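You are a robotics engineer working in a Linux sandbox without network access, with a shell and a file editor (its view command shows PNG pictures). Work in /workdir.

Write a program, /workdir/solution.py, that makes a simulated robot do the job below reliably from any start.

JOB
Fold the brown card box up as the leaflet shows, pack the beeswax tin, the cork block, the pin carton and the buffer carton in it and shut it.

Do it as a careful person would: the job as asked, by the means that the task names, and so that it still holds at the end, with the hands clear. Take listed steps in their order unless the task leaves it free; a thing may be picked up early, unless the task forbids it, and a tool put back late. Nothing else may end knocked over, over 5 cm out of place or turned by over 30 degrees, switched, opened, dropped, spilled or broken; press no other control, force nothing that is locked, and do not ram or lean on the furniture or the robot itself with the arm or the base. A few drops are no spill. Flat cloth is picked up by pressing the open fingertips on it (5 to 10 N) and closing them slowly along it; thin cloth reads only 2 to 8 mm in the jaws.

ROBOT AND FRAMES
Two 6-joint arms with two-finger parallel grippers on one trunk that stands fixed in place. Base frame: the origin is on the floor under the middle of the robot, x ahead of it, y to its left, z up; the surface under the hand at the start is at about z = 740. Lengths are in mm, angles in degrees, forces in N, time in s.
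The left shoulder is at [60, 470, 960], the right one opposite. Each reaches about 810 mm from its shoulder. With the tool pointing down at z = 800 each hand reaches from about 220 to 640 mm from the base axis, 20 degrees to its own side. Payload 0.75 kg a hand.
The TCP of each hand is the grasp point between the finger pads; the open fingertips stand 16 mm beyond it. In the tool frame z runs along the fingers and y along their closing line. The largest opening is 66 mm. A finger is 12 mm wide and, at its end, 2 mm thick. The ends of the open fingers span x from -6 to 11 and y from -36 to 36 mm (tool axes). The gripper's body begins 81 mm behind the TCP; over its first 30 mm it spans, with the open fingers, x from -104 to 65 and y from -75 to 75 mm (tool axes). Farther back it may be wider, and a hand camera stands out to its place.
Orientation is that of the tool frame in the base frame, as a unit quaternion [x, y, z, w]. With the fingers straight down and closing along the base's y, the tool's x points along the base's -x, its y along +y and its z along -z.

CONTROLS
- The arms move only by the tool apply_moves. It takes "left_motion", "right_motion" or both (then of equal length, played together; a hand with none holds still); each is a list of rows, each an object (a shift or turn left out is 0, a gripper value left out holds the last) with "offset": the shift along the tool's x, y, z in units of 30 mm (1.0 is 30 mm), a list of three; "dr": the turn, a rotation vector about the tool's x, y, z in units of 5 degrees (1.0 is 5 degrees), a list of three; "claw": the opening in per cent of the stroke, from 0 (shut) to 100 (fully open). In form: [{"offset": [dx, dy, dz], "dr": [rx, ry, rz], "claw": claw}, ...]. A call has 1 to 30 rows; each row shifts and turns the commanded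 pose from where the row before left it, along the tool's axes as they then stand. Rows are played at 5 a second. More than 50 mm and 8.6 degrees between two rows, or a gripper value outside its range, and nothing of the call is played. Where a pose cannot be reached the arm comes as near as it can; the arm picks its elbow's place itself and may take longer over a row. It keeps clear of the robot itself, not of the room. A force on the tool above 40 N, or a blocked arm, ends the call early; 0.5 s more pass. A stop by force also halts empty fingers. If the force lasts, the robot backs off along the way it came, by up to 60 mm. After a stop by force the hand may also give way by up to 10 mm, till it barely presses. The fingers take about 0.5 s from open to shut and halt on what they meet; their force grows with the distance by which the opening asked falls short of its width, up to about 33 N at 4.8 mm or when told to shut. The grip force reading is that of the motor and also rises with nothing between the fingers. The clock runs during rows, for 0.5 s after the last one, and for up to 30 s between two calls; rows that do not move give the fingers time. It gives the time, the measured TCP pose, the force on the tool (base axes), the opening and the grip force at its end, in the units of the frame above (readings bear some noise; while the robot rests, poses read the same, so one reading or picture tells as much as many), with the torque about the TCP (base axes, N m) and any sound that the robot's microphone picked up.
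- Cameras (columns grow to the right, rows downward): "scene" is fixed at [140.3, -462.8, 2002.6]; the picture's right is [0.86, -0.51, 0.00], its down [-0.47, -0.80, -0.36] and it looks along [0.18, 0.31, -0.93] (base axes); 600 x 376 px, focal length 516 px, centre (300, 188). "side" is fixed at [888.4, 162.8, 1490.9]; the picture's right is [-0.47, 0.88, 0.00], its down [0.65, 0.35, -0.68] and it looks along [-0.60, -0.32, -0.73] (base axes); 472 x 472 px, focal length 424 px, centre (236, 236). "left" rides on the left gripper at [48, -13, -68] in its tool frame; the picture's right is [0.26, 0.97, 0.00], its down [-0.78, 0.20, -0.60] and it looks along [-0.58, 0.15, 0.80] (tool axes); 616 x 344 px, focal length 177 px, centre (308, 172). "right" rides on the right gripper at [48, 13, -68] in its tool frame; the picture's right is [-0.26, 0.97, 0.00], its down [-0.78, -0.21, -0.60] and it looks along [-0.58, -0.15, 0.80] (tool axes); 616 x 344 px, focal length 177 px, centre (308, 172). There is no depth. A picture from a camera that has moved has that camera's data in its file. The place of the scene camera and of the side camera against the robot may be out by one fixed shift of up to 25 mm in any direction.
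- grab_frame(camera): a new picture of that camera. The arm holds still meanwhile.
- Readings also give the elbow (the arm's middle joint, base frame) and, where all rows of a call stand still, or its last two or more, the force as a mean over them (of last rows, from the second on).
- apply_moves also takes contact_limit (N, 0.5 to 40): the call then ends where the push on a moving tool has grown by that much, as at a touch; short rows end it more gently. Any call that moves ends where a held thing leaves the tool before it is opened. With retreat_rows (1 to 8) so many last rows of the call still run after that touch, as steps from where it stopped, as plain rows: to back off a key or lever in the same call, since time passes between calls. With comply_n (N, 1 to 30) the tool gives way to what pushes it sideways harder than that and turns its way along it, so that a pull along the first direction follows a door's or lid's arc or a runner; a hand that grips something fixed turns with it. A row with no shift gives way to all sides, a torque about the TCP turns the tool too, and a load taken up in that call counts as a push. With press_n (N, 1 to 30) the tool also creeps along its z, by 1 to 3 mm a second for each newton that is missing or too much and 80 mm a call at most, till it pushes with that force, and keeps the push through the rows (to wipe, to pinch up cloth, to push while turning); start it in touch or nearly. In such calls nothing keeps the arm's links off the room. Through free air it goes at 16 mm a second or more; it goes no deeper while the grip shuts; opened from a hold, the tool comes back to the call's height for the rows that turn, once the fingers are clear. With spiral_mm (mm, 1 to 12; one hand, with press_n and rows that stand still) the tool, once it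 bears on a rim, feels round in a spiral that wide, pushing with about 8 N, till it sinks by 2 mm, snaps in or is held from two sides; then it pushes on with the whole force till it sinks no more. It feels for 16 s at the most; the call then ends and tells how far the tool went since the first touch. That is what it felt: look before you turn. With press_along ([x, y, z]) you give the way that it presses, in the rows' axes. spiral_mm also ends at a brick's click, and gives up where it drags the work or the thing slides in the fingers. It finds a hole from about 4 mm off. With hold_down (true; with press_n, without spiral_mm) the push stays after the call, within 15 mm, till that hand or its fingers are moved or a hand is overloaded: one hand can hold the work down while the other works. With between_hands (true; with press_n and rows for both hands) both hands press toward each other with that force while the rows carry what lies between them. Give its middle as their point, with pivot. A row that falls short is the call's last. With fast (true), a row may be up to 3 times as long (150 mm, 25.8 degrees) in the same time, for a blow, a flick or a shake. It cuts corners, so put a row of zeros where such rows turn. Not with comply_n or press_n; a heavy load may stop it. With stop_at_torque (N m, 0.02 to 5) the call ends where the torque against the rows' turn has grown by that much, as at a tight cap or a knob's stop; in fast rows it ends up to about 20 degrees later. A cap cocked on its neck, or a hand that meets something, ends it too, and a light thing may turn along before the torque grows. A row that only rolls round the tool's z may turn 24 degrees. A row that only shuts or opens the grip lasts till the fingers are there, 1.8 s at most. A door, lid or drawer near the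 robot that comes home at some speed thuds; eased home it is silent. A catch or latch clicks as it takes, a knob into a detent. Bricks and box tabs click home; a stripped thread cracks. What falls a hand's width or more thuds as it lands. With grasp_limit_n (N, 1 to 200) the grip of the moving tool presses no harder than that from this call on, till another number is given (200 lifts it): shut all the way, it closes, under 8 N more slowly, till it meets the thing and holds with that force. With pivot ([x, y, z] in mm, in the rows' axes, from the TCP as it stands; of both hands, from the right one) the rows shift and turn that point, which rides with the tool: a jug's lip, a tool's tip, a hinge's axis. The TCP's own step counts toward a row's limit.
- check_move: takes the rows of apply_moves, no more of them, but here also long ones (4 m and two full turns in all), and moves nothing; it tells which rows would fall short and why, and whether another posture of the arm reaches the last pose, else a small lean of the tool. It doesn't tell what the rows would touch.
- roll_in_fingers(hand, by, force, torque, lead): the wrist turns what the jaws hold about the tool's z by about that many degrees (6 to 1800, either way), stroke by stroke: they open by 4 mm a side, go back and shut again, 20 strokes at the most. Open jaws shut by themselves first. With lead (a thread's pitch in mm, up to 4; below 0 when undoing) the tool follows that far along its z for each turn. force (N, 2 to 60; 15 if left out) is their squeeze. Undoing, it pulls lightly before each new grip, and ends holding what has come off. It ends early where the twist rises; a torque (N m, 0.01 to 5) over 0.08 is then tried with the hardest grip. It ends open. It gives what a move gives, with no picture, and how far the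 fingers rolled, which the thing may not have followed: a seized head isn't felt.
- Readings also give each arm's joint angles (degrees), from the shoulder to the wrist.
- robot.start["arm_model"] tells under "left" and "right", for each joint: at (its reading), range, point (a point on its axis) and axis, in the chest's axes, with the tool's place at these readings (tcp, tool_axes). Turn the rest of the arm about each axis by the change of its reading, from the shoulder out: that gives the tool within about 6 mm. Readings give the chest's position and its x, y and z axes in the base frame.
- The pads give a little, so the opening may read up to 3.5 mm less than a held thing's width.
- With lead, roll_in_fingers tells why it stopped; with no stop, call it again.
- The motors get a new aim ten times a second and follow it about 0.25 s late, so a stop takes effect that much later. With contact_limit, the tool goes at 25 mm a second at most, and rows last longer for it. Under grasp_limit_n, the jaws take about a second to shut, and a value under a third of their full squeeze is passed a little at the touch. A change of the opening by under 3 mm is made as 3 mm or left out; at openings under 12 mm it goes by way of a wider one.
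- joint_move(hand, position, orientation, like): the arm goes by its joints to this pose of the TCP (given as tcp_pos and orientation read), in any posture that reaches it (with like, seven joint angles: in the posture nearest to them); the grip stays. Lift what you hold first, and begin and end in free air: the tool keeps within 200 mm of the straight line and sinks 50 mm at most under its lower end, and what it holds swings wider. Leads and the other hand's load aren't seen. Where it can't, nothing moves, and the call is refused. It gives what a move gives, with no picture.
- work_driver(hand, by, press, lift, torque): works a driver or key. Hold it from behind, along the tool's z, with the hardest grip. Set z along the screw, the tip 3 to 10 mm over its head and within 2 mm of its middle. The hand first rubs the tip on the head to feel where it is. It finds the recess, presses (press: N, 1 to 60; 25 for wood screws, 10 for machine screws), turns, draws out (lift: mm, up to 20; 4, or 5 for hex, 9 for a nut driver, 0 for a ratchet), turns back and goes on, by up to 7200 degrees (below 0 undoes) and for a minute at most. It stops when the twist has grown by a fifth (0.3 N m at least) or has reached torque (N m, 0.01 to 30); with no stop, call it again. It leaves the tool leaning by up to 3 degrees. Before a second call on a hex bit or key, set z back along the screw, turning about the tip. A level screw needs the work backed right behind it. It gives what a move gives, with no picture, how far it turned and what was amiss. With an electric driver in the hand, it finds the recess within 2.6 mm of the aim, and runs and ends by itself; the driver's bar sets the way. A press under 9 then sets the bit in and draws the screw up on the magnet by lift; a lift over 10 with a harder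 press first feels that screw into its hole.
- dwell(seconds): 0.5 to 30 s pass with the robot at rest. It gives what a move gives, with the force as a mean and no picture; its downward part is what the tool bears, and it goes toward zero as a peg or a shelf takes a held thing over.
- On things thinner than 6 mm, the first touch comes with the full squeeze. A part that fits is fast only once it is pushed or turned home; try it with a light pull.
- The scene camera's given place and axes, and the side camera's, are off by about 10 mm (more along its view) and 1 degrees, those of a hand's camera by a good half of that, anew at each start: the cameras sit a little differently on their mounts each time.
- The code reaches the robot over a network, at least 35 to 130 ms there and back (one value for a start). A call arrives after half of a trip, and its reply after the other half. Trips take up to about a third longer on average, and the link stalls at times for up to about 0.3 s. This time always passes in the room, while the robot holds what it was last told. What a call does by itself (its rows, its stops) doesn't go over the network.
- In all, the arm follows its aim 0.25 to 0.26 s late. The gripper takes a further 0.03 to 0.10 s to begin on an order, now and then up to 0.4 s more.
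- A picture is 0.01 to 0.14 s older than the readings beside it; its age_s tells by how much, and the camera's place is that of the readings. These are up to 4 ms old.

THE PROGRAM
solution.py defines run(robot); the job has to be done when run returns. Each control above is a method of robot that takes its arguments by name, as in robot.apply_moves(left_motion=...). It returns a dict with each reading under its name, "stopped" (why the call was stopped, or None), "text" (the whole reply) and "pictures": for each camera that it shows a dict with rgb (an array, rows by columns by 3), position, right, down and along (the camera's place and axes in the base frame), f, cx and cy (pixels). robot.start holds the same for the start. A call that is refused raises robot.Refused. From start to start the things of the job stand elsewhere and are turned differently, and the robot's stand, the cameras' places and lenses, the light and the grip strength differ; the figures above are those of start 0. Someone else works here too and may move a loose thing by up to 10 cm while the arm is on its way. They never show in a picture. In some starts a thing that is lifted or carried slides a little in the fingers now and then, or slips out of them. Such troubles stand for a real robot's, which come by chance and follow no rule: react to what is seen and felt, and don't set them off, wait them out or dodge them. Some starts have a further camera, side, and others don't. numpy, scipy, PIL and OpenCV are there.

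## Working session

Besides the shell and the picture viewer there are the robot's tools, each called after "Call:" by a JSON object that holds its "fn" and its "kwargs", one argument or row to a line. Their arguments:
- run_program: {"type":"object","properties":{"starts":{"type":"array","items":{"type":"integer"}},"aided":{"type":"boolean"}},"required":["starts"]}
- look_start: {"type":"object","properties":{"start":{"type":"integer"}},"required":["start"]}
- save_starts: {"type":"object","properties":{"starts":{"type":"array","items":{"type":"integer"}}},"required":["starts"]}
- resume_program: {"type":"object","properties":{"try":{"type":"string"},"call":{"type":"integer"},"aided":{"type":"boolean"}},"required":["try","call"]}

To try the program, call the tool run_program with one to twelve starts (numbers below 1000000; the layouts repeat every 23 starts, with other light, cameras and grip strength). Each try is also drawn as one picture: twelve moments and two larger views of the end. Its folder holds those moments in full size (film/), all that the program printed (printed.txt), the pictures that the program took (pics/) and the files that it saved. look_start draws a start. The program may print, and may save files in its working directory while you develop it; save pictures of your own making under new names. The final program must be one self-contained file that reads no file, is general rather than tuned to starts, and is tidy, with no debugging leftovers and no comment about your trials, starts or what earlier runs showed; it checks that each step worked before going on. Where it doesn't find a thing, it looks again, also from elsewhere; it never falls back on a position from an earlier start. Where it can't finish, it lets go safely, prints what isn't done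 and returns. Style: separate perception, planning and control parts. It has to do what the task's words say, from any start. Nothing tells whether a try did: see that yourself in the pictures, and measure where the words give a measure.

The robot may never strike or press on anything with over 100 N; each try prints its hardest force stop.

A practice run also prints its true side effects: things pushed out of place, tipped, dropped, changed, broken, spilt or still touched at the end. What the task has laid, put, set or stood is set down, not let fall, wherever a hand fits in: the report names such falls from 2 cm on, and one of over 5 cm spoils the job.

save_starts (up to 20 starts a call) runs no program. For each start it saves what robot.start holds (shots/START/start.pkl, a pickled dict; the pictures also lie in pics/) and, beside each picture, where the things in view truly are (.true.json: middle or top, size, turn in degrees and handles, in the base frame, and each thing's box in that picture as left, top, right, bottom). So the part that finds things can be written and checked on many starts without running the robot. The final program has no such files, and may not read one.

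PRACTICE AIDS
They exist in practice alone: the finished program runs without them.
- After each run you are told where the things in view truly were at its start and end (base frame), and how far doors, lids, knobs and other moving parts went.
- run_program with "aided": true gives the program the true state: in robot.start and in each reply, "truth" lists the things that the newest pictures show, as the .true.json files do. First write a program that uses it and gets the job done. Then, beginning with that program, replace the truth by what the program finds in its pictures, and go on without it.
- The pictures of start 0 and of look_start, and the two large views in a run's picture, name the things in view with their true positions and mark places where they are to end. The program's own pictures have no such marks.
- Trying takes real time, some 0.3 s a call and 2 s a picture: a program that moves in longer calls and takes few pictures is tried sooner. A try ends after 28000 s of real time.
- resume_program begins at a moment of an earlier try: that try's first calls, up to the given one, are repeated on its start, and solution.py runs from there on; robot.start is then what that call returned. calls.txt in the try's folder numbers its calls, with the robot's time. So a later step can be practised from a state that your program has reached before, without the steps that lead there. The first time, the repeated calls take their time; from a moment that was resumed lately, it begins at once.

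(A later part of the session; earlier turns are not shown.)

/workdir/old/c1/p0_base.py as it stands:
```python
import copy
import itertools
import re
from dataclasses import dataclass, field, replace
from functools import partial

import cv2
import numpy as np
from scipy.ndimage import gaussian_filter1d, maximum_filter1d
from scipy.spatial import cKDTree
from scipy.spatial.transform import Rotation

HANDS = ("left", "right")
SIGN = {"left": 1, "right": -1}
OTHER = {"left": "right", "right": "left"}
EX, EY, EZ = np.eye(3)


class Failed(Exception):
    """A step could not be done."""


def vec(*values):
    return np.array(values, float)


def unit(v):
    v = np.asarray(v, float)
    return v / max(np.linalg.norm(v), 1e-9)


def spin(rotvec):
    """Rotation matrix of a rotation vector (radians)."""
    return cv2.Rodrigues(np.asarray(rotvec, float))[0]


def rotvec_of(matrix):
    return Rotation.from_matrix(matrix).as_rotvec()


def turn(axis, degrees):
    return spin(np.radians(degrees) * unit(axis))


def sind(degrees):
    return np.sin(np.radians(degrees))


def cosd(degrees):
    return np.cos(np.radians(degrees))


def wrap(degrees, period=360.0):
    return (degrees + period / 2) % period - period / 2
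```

```bash
cd /workdir && wc -l src/*.py && cat src/p0_base.py src/p1_model.py src/p7_shut.py src/p8_job.py
```

```text
   55 src/p0_base.py
  205 src/p1_model.py
  559 src/p2_see.py
  260 src/p3_control.py
  237 src/p4_plan.py
  344 src/p5_fold.py
  118 src/p6_pack.py
   84 src/p7_shut.py
   92 src/p8_job.py
 1954 total
import copy
import itertools
import re
from contextlib import suppress
from dataclasses import dataclass, field, replace
from functools import partial

import cv2
import numpy as np
from scipy.ndimage import gaussian_filter1d, maximum_filter1d
from scipy.spatial import cKDTree
from scipy.spatial.transform import Rotation

HANDS = ("left", "right")
SIGN = {"left": 1, "right": -1}
OTHER = {"left": "right", "right": "left"}
EX, EY, EZ = np.eye(3)


class Failed(Exception):
    """A step could not be done."""


def vec(*values):
    return np.array(values, float)


def unit(v):
    v = np.asarray(v, float)
    return v / max(np.linalg.norm(v), 1e-9)


def spin(rotvec):
    """Rotation matrix of a rotation vector (radians)."""
    return cv2.Rodrigues(np.asarray(rotvec, float))[0]


def rotvec_of(matrix):
    return Rotation.from_matrix(matrix).as_rotvec()


def turn(axis, degrees):
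    return spin(np.radians(degrees) * unit(axis))


def sind(degrees):
    return np.sin(np.radians(degrees))


def cosd(degrees):
    return np.cos(np.radians(degrees))


def wrap(degrees, period=360.0):
    return (degrees + period / 2) % period - period / 2
from p0_base import *

# ----------------------------------------------------------------------------
# The box. Its frame lies on the table under the middle of the base, with X
# toward the lid, Y to the left and Z up.
# ----------------------------------------------------------------------------

TABLE = 740.0
CARD = 3.0


@dataclass
class Panel:
    parent: str
    hinge: np.ndarray       # a point on its crease
    out: np.ndarray         # from the crease toward the free edge, when flat
    outline: np.ndarray

    def __post_init__(self):
        self.axis = np.cross(self.out, EZ)


def make_panels():
    panels = {}

    def add(name, parent, hinge, out, outline):
        panels[name] = Panel(parent, vec(*hinge, CARD / 2), out, np.array(outline, float))

    def strip(x0, y0, x1, y1):
        return [(x0, -y0), (x1, -y1), (x1, y1), (x0, y0)]

    add("base", "", (0, 0), EX, strip(-61.5, 106.5, 61.5, 106.5))
    add("front wall", "base", (-61.5, 0), -EX, strip(-61.5, 106.5, -104.6, 106.5))
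    add("wall top", "front wall", (-104.6, 0), -EX, strip(-104.6, 104, -111.1, 104))
    add("inner wall", "wall top", (-111.1, 0), -EX, strip(-111.1, 103.5, -150.5, 100))
    add("back wall", "base", (61.5, 0), EX, strip(61.5, 105.5, 104.7, 105.5))
    add("lid", "back wall", (104.7, 0), EX, strip(104.7, 102, 217.5, 102))
    add("flap", "lid", (217.5, 0), EX, strip(217.5, 96, 252.5, 85.5))
    for hand, s in SIGN.items():
        side, flip = hand + " side", vec(1, s)
        add(side, "base", (0, s * 106.5), s * EY, flip * [
            (-58.3, 106.5), (58.3, 106.5), (58.3, 149.7), (-58.3, 149.7)])
        add(hand + " front ear", side, (-58.3, s * 128), -EX, flip * [
            (-58.3, 109.5), (-58.3, 147.6), (-94, 147.6), (-112.5, 138), (-112.5, 109.5)])
        add(hand + " back ear", side, (58.3, s * 128), EX, flip * [
            (58.3, 110), (58.3, 147.6), (90, 147.6), (109, 137.5), (109, 110)])
        add(hand + " wing", "lid", (160, s * 102), s * EY, flip * [
            (110, 102), (119, 117.5), (150, 137), (198, 137), (211, 102)])
    return panels


def make_lines():
    """Cut edges (panel, ends, outward normal) and creases (ends) of the flat blank."""
    creases = {}
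    for name, panel in PANELS.items():
        ends = panel.outline[np.abs((panel.outline - panel.hinge[:2]) @ panel.out[:2]) < 0.1]
        if panel.parent:
            creases[name] = np.insert(ends, 2, CARD / 2, axis=1)
    cuts = []
    for name, panel in PANELS.items():
        joined = [creases[n] for n in creases if name in (n, PANELS[n].parent)]
        slots = [np.array([(x, s * y) for x, y in SLOT]) for s in (1, -1) if name == "base"]
        for outline in [panel.outline] + slots:
            for start, end in zip(outline, np.roll(outline, -1, 0)):
                outward = unit((end - start)[::-1] * [1, -1])
                outward *= np.sign(outward @ (start - outline.mean(0))) * (1 if outline is panel.outline else -1)
                if not any(np.abs((ends[:, :2] - start) @ outward).max() < 0.1 for ends in joined):
                    cuts.append((name, start, end, outward))
    return cuts, creases


PANELS = make_panels()
SLOT = [(-57.5, 40), (-52.5, 40), (-52.5, 76), (-57.5, 76)]
CUTS, CREASES = make_lines()
LATCHED = {"front wall": 89.5, "wall top": 83, "inner wall": 96, "left side": 89, "right side": 89,
           "left front ear": 89.5, "right front ear": 89.5}      # once the inner wall's tabs are home


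def beyond(name):
    """A panel and all that hang on it."""
    return [name] + [n for child, panel in PANELS.items() if panel.parent == name for n in beyond(child)]


def panel_frames(angles):
    """Turn and shift that carry each panel from the flat blank to its folded place."""
    frames = {"": (np.eye(3), np.zeros(3))}
    for name, panel in PANELS.items():
        rot, shift = frames[panel.parent]
        fold = turn(panel.axis, angles.get(name, 0.0))
        frames[name] = rot @ fold, shift + rot @ (panel.hinge - fold @ panel.hinge)
    return frames


@dataclass
class Box:
    """Where the box is and how far each crease is folded. The root panel lies on the table."""
    origin: np.ndarray
    heading: float
    angles: dict = field(default_factory=lambda: dict.fromkeys(CREASES, 0.0))
    root: str = "base"

    @property
    def rot(self):
        return turn(EZ, self.heading)

    def at(self, *point):
        return self.origin + self.rot @ np.ravel(point)

    def frames(self):
        frames = panel_frames(self.angles)
        rot = self.rot @ frames[self.root][0].T
        shift = self.origin - rot @ frames[self.root][1]
        return {name: (rot @ frames[name][0], rot @ frames[name][1] + shift) for name in PANELS}


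# ----------------------------------------------------------------------------
# The goods and the arms
# ----------------------------------------------------------------------------

BOARD = 9.0         # thickness of the boards that the goods lie on
ITEM_HEIGHT = 18.0
TIP = 16.0          # fingertips beyond the TCP
STROKE = 66.0       # largest opening
JOINTS = [0, 1, 3, 4, 5, 6]
BODY = np.array([(x, s * y, z) for x, y, z in ((37, 77, -87), (-37, 77, -87), (65, 25, -86), (-105, 22, -103))
                 for s in (1, -1)])                 # the gripper's low corners, from between the fingertips
STAND_EDGE = vec(180, 0, 850)                       # the top front edge of the robot's stand


def rectangle(length, width):
    return np.array([(-1, -1), (1, -1), (1, 1), (-1, 1)]) * vec(length, width) / 2


def circle(diameter):
    return np.array([(cosd(a), sind(a)) for a in range(0, 360, 20)]) * diameter / 2


@dataclass
class Item:
    hand: str
    colour: str
    width: float            # between the fingers
    outline: np.ndarray
    label: np.ndarray = None

    @property
    def round(self):
        return len(self.outline) > 4


ITEMS = {"beeswax tin": Item("left", "yellow", 51, circle(51), circle(47.5)),
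         "cork block": Item("left", "brown", 36, rectangle(56, 36)),
         "pin carton": Item("right", "blue", 36, rectangle(56, 36), rectangle(49.5, 24.5)),
         "buffer carton": Item("right", "green", 36, rectangle(56, 36), rectangle(49.5, 24.5))}


class Chain:
    """Kinematics of one arm, up to the middle between the fingertips."""

    def __init__(self, model, chest):
        self.rest = np.radians(np.array(model["at"])[JOINTS])
        self.limits = np.radians(np.array(model["range"])[JOINTS])
        self.points = np.array(model["point"])[JOINTS] + chest
        self.axes = np.array([unit(a) for a in np.array(model["axis"])[JOINTS]])
        self.tool = Rotation.from_matrix(np.array(model["tool_axes"]).T).as_matrix()
        self.tip = np.array(model["tcp"]) + chest + TIP * self.tool[:, 2]

    def forward(self, q):
        """Tip, tool axes and Jacobian at the joint angles q."""
        rot, shift = np.eye(3), np.zeros(3)
        points, axes = np.zeros((6, 3)), np.zeros((6, 3))
        for i in range(6):
            points[i], axes[i] = rot @ self.points[i] + shift, rot @ self.axes[i]
            rot = rot @ spin(self.axes[i] * (q[i] - self.rest[i]))
            shift = points[i] - rot @ self.points[i]
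        tip = rot @ self.tip + shift
        return tip, rot @ self.tool, np.vstack([np.cross(axes, tip - points).T, axes.T])

    def inverse(self, tip, rot, q):
        """Joint angles near q for a pose, and by how much they miss it."""
        weight = vec(1, 1, 1, 200, 200, 200)
        for _ in range(60):
            at, axes, jac = self.forward(q)
            miss = weight * np.r_[tip - at, rotvec_of(rot @ axes.T)]
            if np.linalg.norm(miss) < 0.02:
                break
            jac = jac * weight[:, None]
            step = np.linalg.solve(jac.T @ jac + 25 * np.eye(6), jac.T @ miss)
            q = np.clip(q + step / max(1, np.abs(step).max() / 0.3), *self.limits.T)
        return q, np.linalg.norm(miss)

    def posture(self, tip, rot):
        """Joint angles for a pose with the elbow up and the wrist unflipped, and by how much they miss it."""
        q = self.rest * [1, 1, 1, 1, 1, 0]
        q[0] = self.bearing(tip)
        swing = self.forward(q)[1].T @ rot
        q[5] = np.arctan2(swing[1, 0] - swing[0, 1], swing[0, 0] + swing[1, 1]) * np.sign(self.axes[5] @ self.tool[:, 2])
        tries = (self.inverse(tip, rot, q + [0, 0, 0, 0, 0, turns]) for turns in (0, -np.sign(q[5]) * np.pi))
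        first = next(tries)
        return first if first[1] < 1 else min(first, *tries, key=lambda found: found[1])

    def bearing(self, tip):
        """The angle of the first joint at which the arm points at a place."""
        now, wanted = (np.arctan2(*(point - self.points[0])[1::-1]) for point in (self.tip, tip))
        return self.rest[0] + (wanted - now) * np.sign(self.axes[0][2])
from p6_pack import *

# ----------------------------------------------------------------------------
# Planning: shutting. The lid's slope runs from 0, open and flat, to 180, shut.
# ----------------------------------------------------------------------------

LID_HINGE = BACK_HINGE + WALL * EZ
AJAR = 154      # the slope at which the flap's edge can pass over the front wall


class Shutter(Worker):

    def on_corner(self, slope, out=0):
        """Shut fingers that lean on the crease between the lid and its flap."""
        s, start = SIGN[LEADING], self.angle("back wall")
        corner = BACK_HINGE + s * 48 * EY + WALL * ray(min(slope, 90)) + (LID + 1) * ray(slope)
        rot = turn(EX, -s * 10) @ tool(table(slope, [(50, 30), (65, 36), (80, 48), (100, 54)]), 0, EY)
        out += table(slope, [(40, 16), (70, 0)])        # while the flap's edge leads
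        newtons = table(slope, [(start, 0), (start + 12, 1), (78, 4), (120, 4), (150, 2.5)])
        force = newtons * ray(table(slope, [(55, -150), (78, -116), (115, -98), (160, -95)]))
        return self.goal(corner + rot @ vec(-11.3, 0, 20) + out * EX, rot, 0, force)

    def on_lid(self, slope, down=0, back=0):
        """Shut fingers on the middle of the lid, well out of the other hand's way."""
        s = SIGN[HELPING]
        return self.goal(LID_HINGE + s * 12 * EY + 58 * ray(slope) + 2.5 * ray(slope - 90),
                         turn(EX, -s * 42) @ tool(-20, 0, EY), 0, (-back, 0, -down))

    def before_flap(self, x, z=55, newtons=0):
        """Shut fingers just over the front wall, as a guide for the flap."""
        s = SIGN[LEADING]
        rot = turn(EX, -s * 16) @ tool(14, 0, EY)
        return self.goal(vec(x, s * 6, z) + 5.5 * rot[:, 0], rot, 0, (newtons, 0, 0))

    def swing_lid(self):
        """Hold the box by a side and draw the lid over it, till the flap hangs before the front wall."""
        rig, s, start = self.rig, SIGN[HELPING], self.angle("back wall")
        side = self.goal((5, s * SIDE_Y, 27), tool(37, 0, EY))
        self.approach({HELPING: side.opened(26).moved(self.along(-24, 0, 80)), LEADING: self.on_corner(start, 12).moved(self.along(-10, 0, 65))})
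        self.pinch({HELPING: side}, 26, self.along(-13, 0, 42))
        rig[HELPING].trail = []
        rig.place({LEADING: self.on_corner(start, 12)}, within=6)
        rig.move({LEADING: [self.on_corner(slope) for slope in sweep(start, 116, 5)]}, step=12)
        self.let_go([HELPING], 24, self.along(-28, 0, 36))
        rig.move({HELPING: rig[HELPING].goal.moved(self.along(-22, s * 120, 14))})
        rig.move({LEADING: [self.on_corner(slope) for slope in sweep(116, AJAR - 4, 6)]}, step=8)

    def take_over(self):
        """Hold the lid ajar by its middle, so that the hand at its edge comes free."""
        rig, s = self.rig, SIGN[HELPING]
        rig.travel({HELPING: self.on_lid(AJAR).moved(self.along(0, s * 130, 50))})
        self.eyes.glance({"back wall": 90, "lid": AJAR - 90}, drift=(7, 4, 3))
        for height in (32, 18, 9, 3):
            rig.place({HELPING: self.on_lid(AJAR).moved(height * EZ)}, within=10)
        rig.move({HELPING: self.on_lid(AJAR, 1.5)})
        hook = rig[LEADING].goal.pushing(0)
        rig.move({LEADING: [hook.moved(20 * EZ), hook.moved(self.along(-50, 0, 32))]}, step=6)
        rig.place({LEADING: self.before_flap(-88, 100)}, within=10)

    def tuck_flap(self, slope):
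        """Bend the flap in over the front wall and lower the lid a little. Tells whether the flap is inside."""
        rig = self.rig
        rig.place({LEADING: [self.before_flap(-88, 70), self.before_flap(-82)]})
        bending = ((-68, 1), (-58, 2), (-50, 3.5))
        rig.move({LEADING: [self.before_flap(x, newtons=push) for x, push in bending],
                  HELPING: [self.on_lid(slope, 1.5 + push / 2, 0.6 * push) for _, push in bending]}, step=4, rest=2)
        rig.move({HELPING: [self.on_lid(162, 5, 2), self.on_lid(167, 8, 2)]}, step=3, rest=2)
        rig.move({LEADING: [self.before_flap(-58), self.before_flap(-82, 62)], HELPING: self.on_lid(167, 4)}, step=6)
        self.eyes.glance(*({"back wall": 89, "lid": 79, "flap": flap} for flap in (96, 60)), drift=(5, 3, 2))
        return self.angle("flap") > 82

    def shut(self):
        rig = self.rig
        self.eyes.expect({"back wall": 88, "lid": 93, "flap": 87}, {"back wall": 90, "lid": 75, "flap": 62},
                         {"back wall": 54, "lid": 47, "flap": 58}, drift=(8, 6, 4))
        self.swing_lid()
        self.take_over()
        for slope, then in itertools.pairwise(AJAR + vec(0, -3, 2, -5, 0)):
            if self.tuck_flap(slope):
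                rig.move({HELPING: self.on_lid(180, 9)}, step=4, rest=2)
                break
            rig.move({LEADING: self.before_flap(-90, 62), HELPING: [self.on_lid(then - 5), self.on_lid(then, 1.5)]}, step=4)
        rig.move({LEADING: self.before_flap(-88, 62).moved(self.along(0, SIGN[LEADING] * 130, 20))})
        rig.move({HELPING: [self.on_lid(180).moved(self.along(0, SIGN[HELPING] * y, z)) for y, z in ((0, 35), (125, 75))]})
from p7_shut import *

# ----------------------------------------------------------------------------
# The job
# ----------------------------------------------------------------------------


@dataclass
class Step:
    name: str
    action: callable
    done: callable = None       # tells from the belief whether it has worked
    x: float = None             # how far from the robot the box has to be for it


class Job:
    def __init__(self, robot):
        self.rig = Rig(robot)
        self.eyes = Lookout(self.rig)
        self.folder, self.packer, self.shutter = (kind(self.rig, self.eyes) for kind in (Folder, Packer, Shutter))
        self.room, self.site = None, USUAL_SITE

    def get_ready(self):
        self.eyes.first_look()
        self.room = Room(obstacles(self.eyes.scene.view(self.eyes.belief)))
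        self.site = self.room.site()

    def bring_to(self, x):
        """Slide the box to its site, at some distance from the robot."""
        site = vec(x, *self.site[1:])
        for slack, newtons in ((1.0, 5), (1.1, 5), (1.3, 7), (1.6, 9), (2.0, 0)):
            if (np.abs(self.eyes.place - site) < slack * vec(8, 12, 4.5)).all():
                return
            if newtons:
                self.perform(partial(self.folder.slide, self.room.way(self.eyes.place, site), newtons))
        raise Failed("the box does not slide to its site")

    def perform(self, action):
        """Do something to the box, get clear of it if that goes wrong, and see what has come of it."""
        try:
            action()
        except Failed as trouble:
            print("Interrupted:", trouble)
            self.folder.get_clear()
            self.eyes.survey(troubled=True)
        else:
            self.eyes.survey()

    def steps(self):
        """The steps in the leaflet's order."""
        eyes, folder, packer, angle = self.eyes, self.folder, self.packer, self.eyes.angle

        def folded(crease, least):
            return lambda: angle(crease) > least

        def bend():
            return angle("wall top") + angle("inner wall")

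        yield Step("find the blank", self.get_ready)
        yield Step("calibrate", eyes.calibrate, x=self.site[0])
        for hand in HANDS:
            yield Step(f"fold the {hand} side up", partial(folder.fold_up, hand, hand + " side", 0, 150),
                       folded(hand + " side", 81), self.site[0])
        for hand in HANDS:
            yield Step(f"fold the {hand} front ear in", partial(folder.fold_ear, hand, "front", 146),
                       folded(hand + " front ear", 68), 341)
        yield Step("fold the front wall up", folder.raise_front_wall, folded("front wall", 35), 338)
        yield Step("bend the wall top", folder.bend_wall_top, lambda: bend() > 35, 354)
        yield Step("roll the inner wall in", folder.roll_inner_wall, lambda: eyes.belief.latched, 354)
        for hand in HANDS:
            yield Step(f"fold the {hand} back ear in", partial(folder.fold_ear, hand, "back", 148),
                       folded(hand + " back ear", 70), 329)
        yield Step("fold the back wall up", folder.raise_back_wall, folded("back wall", 35), 332)
        for hand in HANDS:
            yield Step(f"fold the {hand} wing in", partial(folder.fold_up, hand, hand + " wing", 174, 155),
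                       folded(hand + " wing", 90), 255)
        yield Step("set the box on its base", folder.set_on_base, lambda: eyes.belief.root == "base", 282)
        yield Step("fold the flap", folder.fold_flap, folded("flap", 45), 282)
        for name in ITEMS:
            yield Step(f"pack the {name}", partial(packer.pack, name), lambda: name in packer.stowed,
                       None if packer.stowed else 344)
        yield Step("shut the lid", self.shutter.shut, lambda: angle("back wall") + angle("lid") > 174)

    def attempt(self, step):
        for tries in range(4):
            if step.done() if step.done else tries:
                return
            if tries == 3:
                raise Failed(f"could not {step.name}")
            if step.x:
                self.bring_to(step.x)
            self.perform(step.action) if step.done else step.action()
```

```bash
cd /workdir && cat src/p3_control.py src/p4_plan.py
```

```text
from p2_see import *

# ----------------------------------------------------------------------------
# Control
# ----------------------------------------------------------------------------

STIFFNESS = vec(66, 300, 250, 50, 50, 20)                   # N m / rad
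FRICTION = np.radians([0.10, 0.10, 0.42, 0.15, 0.24, 0.17])  # lag of a moving joint
SAG = np.radians([0.0, 0.05, 0.45, 0.0, 0.0, 0.0])          # rest beyond the command
FRICTION_BY_REACH = np.radians([0, 1.55, 0, 0, 0, 0]) / 1000  # more of both for each mm
SAG_BY_REACH = np.radians([0, 2.1, 0, 0, 0, 0]) / 1000
WRIST = 216.0               # behind the fingertips
LONGEST_STRETCH = 590.0     # from the shoulder to the wrist


@dataclass
class Goal:
    """Where the middle between the fingertips is to be, and how it is to push."""
    tip: np.ndarray
    rot: np.ndarray
    gap: float = 0.0
    force: np.ndarray = field(default_factory=lambda: np.zeros(3))

    def moved(self, shift):
        return replace(self, tip=self.tip + shift)

    def pushing(self, force):
        return replace(self, force=force * np.ones(3))

    def opened(self, gap):
        return replace(self, gap=gap)

    def toward(self, other, part):
        swing = rotvec_of(other.rot @ self.rot.T)
        return Goal(self.tip + part * (other.tip - self.tip), spin(part * swing) @ self.rot,
                    self.gap + part * (other.gap - self.gap),
                    self.force + part * (other.force - self.force))


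class Arm:
    """One soft arm: turns goals into rows, allowing for sag, friction and give."""

    def __init__(self, hand, reading):
        self.hand = hand
        self.chain = Chain(reading["arm_model"][hand], np.array(reading["chest position"]))
        self.offsets = np.zeros(6)  # true joint angles less those read
        self.sag = SAG.copy()
        self.slip = np.zeros(6)     # the way each joint last moved, -1 to 1
        self.trail = []             # goals passed since the fingers took hold of something
        self.read(reading)
        self.restart()

    def read(self, reading):
        rot = Rotation.from_quat(reading[self.hand + "_orientation"]).as_matrix()
        tip = np.array(reading[self.hand + "_tcp_pos"]) + TIP * rot[:, 2]
        near = np.radians(np.array(reading[self.hand + "_joint angles"])[JOINTS])
        self.q = self.chain.inverse(tip, rot, near)[0]
        self.tip, self.rot = self.pose(self.q)
        self.gap = reading[self.hand + "_grip_width"]
        self.push = -np.array(reading[self.hand + "_wrist_force"])

    def restart(self):
        """Take the pose as read for the command, as the robot does after a stop."""
        self.command = self.tcp_at(self.q - self.droop(self.q))
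        self.adrift = True
        self.aim = self.q.copy()
        self.goal = Goal(self.tip, self.rot, self.gap if self.gap > 3.5 else 0.0)

    def calibrate(self, offsets):
        self.offsets = offsets
        self.tip, self.rot = self.pose(self.q)
        self.goal = Goal(*self.pose(self.aim), self.goal.gap, self.goal.force)

    def pose(self, q):
        return self.chain.forward(q + self.offsets)[:2]

    def tcp_at(self, q):
        tip, rot, _ = self.chain.forward(q)
        return tip - TIP * rot[:, 2], rot

    def joints_for(self, goal, near=None):
        solve = self.chain.posture if near is None else partial(self.chain.inverse, q=near + self.offsets)
        q, miss = solve(goal.tip, goal.rot)
        if miss > 3:
            raise Failed(f"the {self.hand} hand cannot reach {np.round(goal.tip)}")
        return q - self.offsets

    def glide(self, *goals, straight=False):
        """Goals through the given ones, with even turns of the joints or with the tip going straight."""
        path, q, last = [], self.aim, self.goal
        for goal in goals:
            end = self.joints_for(goal)
            count = int(np.degrees(np.abs(end - q).max()) / 6) + 1
            for part in np.arange(1, count + 1) / count:
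                (tip, rot), direct = self.pose(q + part * (end - q)), last.toward(goal, part)
                path.append(Goal(direct.tip if straight else tip, rot, direct.gap))
            q, last = end, goal
        return path

    def strain(self, goal):
        """How awkward a pose is: 0 if easy, and over 1 near the end of the arm's reach or of a joint."""
        q, miss = self.chain.posture(goal.tip, goal.rot)
        margin = np.degrees(np.minimum(q - self.chain.limits[:, 0], self.chain.limits[:, 1] - q).min())
        stretch = np.linalg.norm(goal.tip - WRIST * goal.rot[:, 2] - self.chain.points[1])
        return miss + max(20 - margin, 0) / 12 + max(stretch - LONGEST_STRETCH + 40, 0) / 40

    def first_easy(self, goals):
        """The first of some goals that is within safe reach, or else the last."""
        return next((goal for goal in goals if self.strain(goal) < 2.4), goals[-1])

    def steps(self, goal, step, swing):
        angle = np.degrees(np.linalg.norm(rotvec_of(goal.rot @ self.goal.rot.T)))
        return int(np.ceil(max(np.linalg.norm(goal.tip - self.goal.tip) / step, angle / swing,
                               np.linalg.norm(goal.force - self.goal.force) / 6, 1e-3)))

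    def command_for(self, goal):
        """Command that brings the arm on to a goal close to the last one."""
        q = self.joints_for(goal, self.aim)
        lever = self.chain.forward(q)[2][:3].T / 1000 / STIFFNESS[:, None]
        motion = q - self.aim + 0.3 * lever @ (goal.force - self.goal.force)
        self.slip = np.clip(self.slip + motion / np.radians(0.08), -1, 1)
        self.aim, self.goal = q, goal
        lag = (FRICTION + self.reach(q) * FRICTION_BY_REACH) * self.slip
        return self.tcp_at(q - self.droop(q) + lag + lever @ goal.force)

    def reach(self, q):
        """Lever of the gripper's weight about the shoulder."""
        _, rot, jac = self.chain.forward(q)
        return abs(jac[2, 1] - np.cross(jac[3:, 1], 130 * rot[:, 2])[2])

    def droop(self, q):
        return self.sag + self.reach(q) * SAG_BY_REACH

    def way_to(self, command):
        """Shift and turn, in the units of a row, from the last command to this one."""
        position, rot = self.command
        return (rot.T @ (command[0] - position) / 30,
                np.degrees(rotvec_of(rot.T @ command[1])) / 5)

    def row(self, command, part, gap):
        """A row that goes the given part of the way to a command."""
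        offset, swing = (np.round(part * v, 2) for v in self.way_to(command))
        position, rot = self.command
        self.command = position + rot @ offset * 30, rot @ spin(np.radians(swing * 5))
        return {"offset": offset.tolist(), "dr": swing.tolist(),
                "claw": float(np.clip(100 * gap / STROKE, 0, 100))}

    def learn_sag(self, again):
        """In free air, what is left of the miss is sag. A joint that has gone too far stays put, so it tells once."""
        miss = self.q - self.aim
        self.sag += 0.6 * miss * (miss * self.slip < 0 if again else 1)


class Rig:
    """Both arms and the cameras. Paths are goals, or lists of them, by hand."""

    def __init__(self, robot):
        self.robot = robot
        self.reading = robot.start
        self.arms = {hand: Arm(hand, robot.start) for hand in HANDS}
        self.clicks = 0

    def __getitem__(self, hand):
        return self.arms[hand]

    def take(self, reading):
        self.reading = reading
        self.clicks += sum(line.count("click") for line in reading["text"].split("\n") if "heard" in line)
        for arm in self.arms.values():
            arm.read(reading)

    def shot(self, camera):
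        picture = self.robot.grab_frame(camera=camera)["pictures"][camera]
        if camera in HANDS:
            return Shot(camera, picture, self[camera].chain, self[camera].q)
        return Shot(camera, picture)

    def wait(self, seconds):
        self.take(self.robot.dwell(seconds=seconds))

    def anchor(self, hand):
        """In free air, make the robot's command a known one again."""
        arm = self[hand]
        command = arm.tcp_at(arm.aim - arm.droop(arm.aim) + arm.sag - SAG)
        try:
            self.take(self.robot.joint_move(
                hand=hand, position=command[0].tolist(),
                orientation=Rotation.from_matrix(command[1]).as_quat().tolist(),
                like=np.insert(np.degrees(arm.aim), 2, 0.0).tolist()))
        except self.robot.Refused:
            return
        arm.command, arm.sag, arm.adrift = command, SAG.copy(), False

    def move(self, paths, step=35.0, swing=6.5, rest=0, carrying=False, **options):
        """Play paths in rows of at most so many mm and degrees, and rest for some rows."""
        paths = {h: p if isinstance(p, list) else [p] for h, p in paths.items()}
        stages = [{hand: path[min(i, len(path) - 1)] for hand, path in paths.items()}
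                  for i in range(max(map(len, paths.values())))]
        for _ in range(5):
            held = {hand: arm.goal for hand, arm in self.arms.items() if arm.goal.force.any()}
            left, why = self.play(stages, step, swing, rest, options)
            for hand in paths:
                if self[hand].trail:
                    self[hand].trail += [stage[hand] for stage in stages[:len(stages) - len(left)]]
            if not left:
                return
            if carrying or "left the tool" not in why:
                break
            stages = [{**held, **stage} for stage in left]
        raise Failed(why)

    def play(self, stages, step, swing, rest, options):
        """Gives the stages that a stop has left unplayed, and its reason."""
        rows, stage_of_row = {hand: [] for hand in stages[0]}, []
        arms = {hand: copy.copy(self[hand]) for hand in rows}
        for i, ends in enumerate(stages + rest * stages[-1:]):
            starts = {hand: arms[hand].goal for hand in ends}
            count = max(arms[hand].steps(end, step, swing) for hand, end in ends.items())
            for k in range(1, count + 1):
                added = add_rows(rows, arms, {h: starts[h].toward(ends[h], k / count) for h in ends})
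                stage_of_row += added * [min(i, len(stages) - 1)]
        for hand, arm in arms.items():
            vars(self[hand]).update(vars(arm))
        for i in range(0, len(stage_of_row), 30):
            self.take(self.robot.apply_moves(**{hand + "_motion": rows[hand][i:i + 30] for hand in rows}, **options))
            text = self.reading["text"]
            if self.reading["stopped"] or "out of reach" in text:
                for arm in self.arms.values():
                    arm.restart()
                row = re.search(r"row (\d+)", text)
                return (stages[stage_of_row[i + (int(row[1]) - 1 if row else 0)]:],
                        self.reading["stopped"] or "a pose was out of reach")
        return [], None

    def place(self, paths, within=2.5, **options):
        """Move through free air and settle on the last goal."""
        self.move(paths, **options)
        for tries in range(3):
            for hand in paths:
                self[hand].learn_sag(again=tries > 0)
            paths = {h: self[h].goal for h in paths if np.linalg.norm(self[h].tip - self[h].goal.tip) > within}
            if tries == 2 or not paths:
                break
            self.move(paths, **options)

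    def travel(self, goals, straight=False, **options):
        """Glide through free air; a hand's goal may be a list of goals to pass."""
        self.place({hand: self[hand].glide(*(goal if isinstance(goal, list) else [goal]), straight=straight)
                    for hand, goal in goals.items()}, **{"within": 8.0, **options})


def add_rows(rows, arms, goals):
    """Add as many rows as it takes to command the goals."""
    ends = {hand: arms[hand].command_for(goal) for hand, goal in goals.items()}
    longest = max(np.linalg.norm(v) for hand in goals for v in arms[hand].way_to(ends[hand]))
    count = int(longest / 1.6) + 1
    for left in range(count, 0, -1):
        for hand, end in ends.items():
            rows[hand].append(arms[hand].row(end, 1 / left, goals[hand].gap))
    return count
from p3_control import *

# ----------------------------------------------------------------------------
# Planning: poses and places. A place is an x, a y and a heading on the table.
# ----------------------------------------------------------------------------

USUAL_SITE = vec(340, -40, 0)


def tool(lean_x, lean_y, closing):
    """Tool axes for fingers that point down, but by some degrees toward +X and +Y."""
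    z = unit([np.tan(np.radians(lean_x)), np.tan(np.radians(lean_y)), -1])
    y = unit(closing - z * (z @ closing))
    return np.column_stack([np.cross(y, z), y, z])


def goal_at(place, point, rot, gap=0.0, force=(0, 0, 0), finger=None):
    """A goal given in the frame of a place. With finger, the tip on that side is at the point."""
    frame, point = turn(EZ, place[2]), np.array(point, float)
    if finger is not None:
        point -= np.sign(rot[:, 1] @ finger) * gap / 2 * rot[:, 1]
    return Goal(vec(place[0], place[1], TABLE) + frame @ point, frame @ rot, gap, frame @ np.array(force, float))


def ray(degrees, level=EX):
    """The direction that is so many degrees up from a level one."""
    return cosd(degrees) * level + sind(degrees) * EZ


def sweep(start, end, step):
    """Values after the start, up to the end, at most a step apart."""
    return np.linspace(start, end, int(abs(end - start) / step) + 2)[1:]


def both(function):
    return {hand: function(hand) for hand in HANDS}


class Room:
    """Where the flat blank can lie without touching anything else on the table."""

    def __init__(self, obstacles):
        self.tree = cKDTree(np.vstack([obstacles[:, :2], [(2000, 0)]]))
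        self.outline = np.vstack([np.linspace(start, end, 6) for _, start, end, _ in CUTS])
        self.finger_spots = np.array([(0, 163), (0, -163), (77, 152), (77, -152)])

    def clearance(self, place, points):
        return self.tree.query(points @ turn(EZ, place[2])[:2, :2].T + place[:2])[0].min()

    def site(self):
        """The place for the work: within easy reach, and with room for the fingers."""
        def cost(place):
            tight = max(14 - self.clearance(place, self.outline), 0)
            cramped = max(14 - self.clearance(place, self.finger_spots), 0)
            return tight ** 2 + cramped ** 2 + np.sum(((place - USUAL_SITE) / vec(3, 20, 2)) ** 2)
        return min(map(np.array, itertools.product(range(328, 341, 3), range(-130, 31, 5), range(-6, 7, 2))), key=cost)

    def way(self, start, end):
        """Places to slide the blank through."""
        def through(middle):
            return np.vstack([np.linspace(start, middle, 5)[1:], np.linspace(middle, end, 5)[1:]])

        def cost(detour):
            places = through((start + end) / 2 + detour)
            return (sum(max(12 - self.clearance(place, self.outline), 0) ** 2 for place in places)
                    + np.sum((detour / vec(20, 20, 8)) ** 2))
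        detours = map(np.array, itertools.product((-20, 0, 20), (-30, -15, 0, 15, 30), (-8, 0, 8)))
        return through((start + end) / 2 + min(detours, key=cost))


# ----------------------------------------------------------------------------
# Planning: looking
# ----------------------------------------------------------------------------

GOOD_FIT = 0.45


class Lookout:
    """Takes the hands where they see well, and keeps the belief up to date."""

    def __init__(self, rig):
        self.rig = rig
        self.belief = first_belief()
        self.seen = set()       # items whose places are known
        self.expect()

    @property
    def place(self):
        return self.belief["box"]

    def angle(self, crease):
        return self.belief[crease][0]

    def accept(self, fit):
        self.belief = fit.belief
        for hand in HANDS:
            self.rig[hand].calibrate(np.radians(self.belief[hand + " joints"]))

    def park(self):
        """Take both arms out of the scene camera's view."""
        self.rig.travel(both(lambda h: Goal(vec(260, SIGN[h] * 680, 1000),
                                            turn(EZ, SIGN[h] * 35) @ tool(0, 0, EY), STROKE)), within=30)

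    def hover(self):
        """Take both hands to where their cameras see the whole box."""
        x = self.place[0] + (120 if self.belief.root == "lid" else 20)
        middle = (np.clip(x, 320, 440), np.clip(self.place[1], -130, 30), 0)
        self.rig.travel(both(lambda h: goal_at(middle, (0, SIGN[h] * 140, 175),
                                               tool(0, -15 * SIGN[h], SIGN[h] * EX), STROKE)))
        for hand in HANDS:
            if self.rig[hand].adrift:
                self.rig.anchor(hand)

    def hand_shots(self):
        return [self.rig.shot(hand) for hand in HANDS]

    def expecting(self, outcome, drift):
        """The belief after an outcome: a place, a root panel or angles of creases."""
        belief = self.belief.shifted()
        belief.loosen("box", drift)
        for name in CREASES:
            belief.loosen(name, drift[2] * (0.35 if self.angle(name) < 8 else 1.5))
        for name, value in outcome.items():
            if name == "root":
                belief.root = value
            else:
                belief.set(name, value, drift if name == "box" else min(3 + abs(value) / 6, 7))
        if belief.latched:
            for name, value in LATCHED.items():
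                belief.set(name, value, 1.0)
        return belief

    def expect(self, *outcomes, unsure=(), drift=(4, 4, 2)):
        """Note the outcomes that the next moves may have, and creases that may end at any angle."""
        self.outlook = list(outcomes) or [{}], unsure, vec(*drift)

    def glance(self, *outcomes, drift=(1, 1, 0.5)):
        """Make sure, from where the hands are, that the box has stayed in its place."""
        priors = [self.expecting(outcome, drift) for outcome in outcomes or [{}]]
        fit = best_fit(priors, self.hand_shots(), ["box"], tries=100, reach=20 + 5 * drift[0])
        if fit.match.support()[0] < GOOD_FIT - 0.05 * bool(outcomes):
            if not outcomes:
                self.expect()
            raise Failed("the box is not where it was")
        self.accept(fit)

    def survey(self, troubled=False):
        """Find the box again, and with it what has come of the last moves."""
        outcomes, unsure, drift = self.outlook
        if troubled:
            outcomes, drift = [outcome for outcome in outcomes if outcome] + [{}], 2 * drift
        priors = [self.expecting(outcome, drift) for outcome in outcomes]
        self.belief = priors[0]
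        self.hover()
        shots = self.hand_shots()
        fit = best_fit(priors, shots, ["box"])
        if fit.match.support()[0] < GOOD_FIT:
            fit = self.search(priors, shots)
        for crease in unsure:
            found = {name: fit.belief[name] for name in ("box", *CREASES)} | {"root": fit.belief.root}
            angles = [found[crease], *range(0, 121, 20)]
            fit = best_fit([self.expecting(found | {crease: a}, drift) for a in angles], shots, ["box"], tries=100)
        self.accept(fit)
        self.expect()

    def search(self, priors, shots):
        """Look for the box far round where it was expected."""
        def widely(shots):
            return max((find_box(prior, shots, prior["box"], (100, 100, 24)) for prior in priors),
                       key=lambda fit: fit.worth)
        fit = widely(shots)
        if fit.match.support()[0] < GOOD_FIT:
            self.park()
            self.belief = widely([self.rig.shot("scene")]).belief
            self.hover()
            fit = fit_edges(self.expecting({}, (6, 6, 2)), self.hand_shots(), ["box"])
        if fit.match.support()[0] < GOOD_FIT - 0.04:
            raise Failed("the box cannot be made out")
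        return fit

    def first_look(self):
        """Find the blank and what stands round it, and where each camera sees its fingertips."""
        self.park()
        scene = self.rig.shot("scene")
        self.accept(find_box(self.belief, [scene], (330, -70, 0), (100, 100, 36)))
        self.hover()
        shots = self.hand_shots()
        self.mind_fingers(shots)
        self.accept(fit_edges(self.expecting({}, (1, 1, 0.5)), shots, ["box"], tries=1500))
        self.scene = scene

    def mind_fingers(self, shots):
        for shot in shots:
            self.belief.measure(shot.finger_corners, shot.find_finger_corners(self.belief), 2.0)

    def calibrate(self):
        """Look at the blank in the postures of the work, to learn the arms' true angles."""
        middle = (USUAL_SITE[0], np.clip(self.place[1], -55, 55), 0)
        for x, lean_x, lean_y in ((0, 0, 12), (-15, -40, 0), (30, 35, 0)):
            self.rig.travel(both(lambda h: goal_at(middle, (x, SIGN[h] * 115, 75),
                                                   tool(lean_x, -SIGN[h] * lean_y, EY), STROKE)))
            shots = self.hand_shots()
            if lean_x <= 0:
                self.mind_fingers(shots)
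            fit = fit_edges(self.belief, shots, ["box"], tries=1000)
            if fit.match.support()[0] >= GOOD_FIT:
                self.accept(fit)

    def spot(self, name, centre, half):
        """Look for an item in a range of x and y, from where its hand is."""
        self.seen.discard(name)
        fit = find_item(self.belief, self.rig.shot(ITEMS[name].hand), name, centre, half)
        if fit:
            self.accept(fit)
            self.seen.add(name)
        return name in self.seen

    def locate(self, name):
        """Look for an item from one place after another, unless its place is known."""
        hand = ITEMS[name].hand
        for x, y in ((330, 290), (280, 160), (270, 420), (430, 330), (390, 170)):
            if name not in self.seen:
                place = (x, SIGN[hand] * y, 0)
                self.rig.travel({hand: goal_at(place, (0, 0, 220), tool(15, 0, EY), STROKE)}, within=30)
                self.spot(name, (x + 90, place[1]), (190, 260))
        if name not in self.seen:
            raise Failed(f"the {name} cannot be found")

    def confirm(self, name, place):
        """Whether an item shows about at a place over the box."""
        prior = self.expecting({}, (2, 2, 1))
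        prior.set(name, place, (4, 4, 0.1 if ITEMS[name].round else 4, 2))
        fit = fit_edges(prior, [self.rig.shot(ITEMS[name].hand)], ["box", name], tries=200, reach=24)
        shows = fit.match.support([name])[0] > GOOD_FIT - 0.05
        if shows:
            self.accept(fit)
        return shows
```

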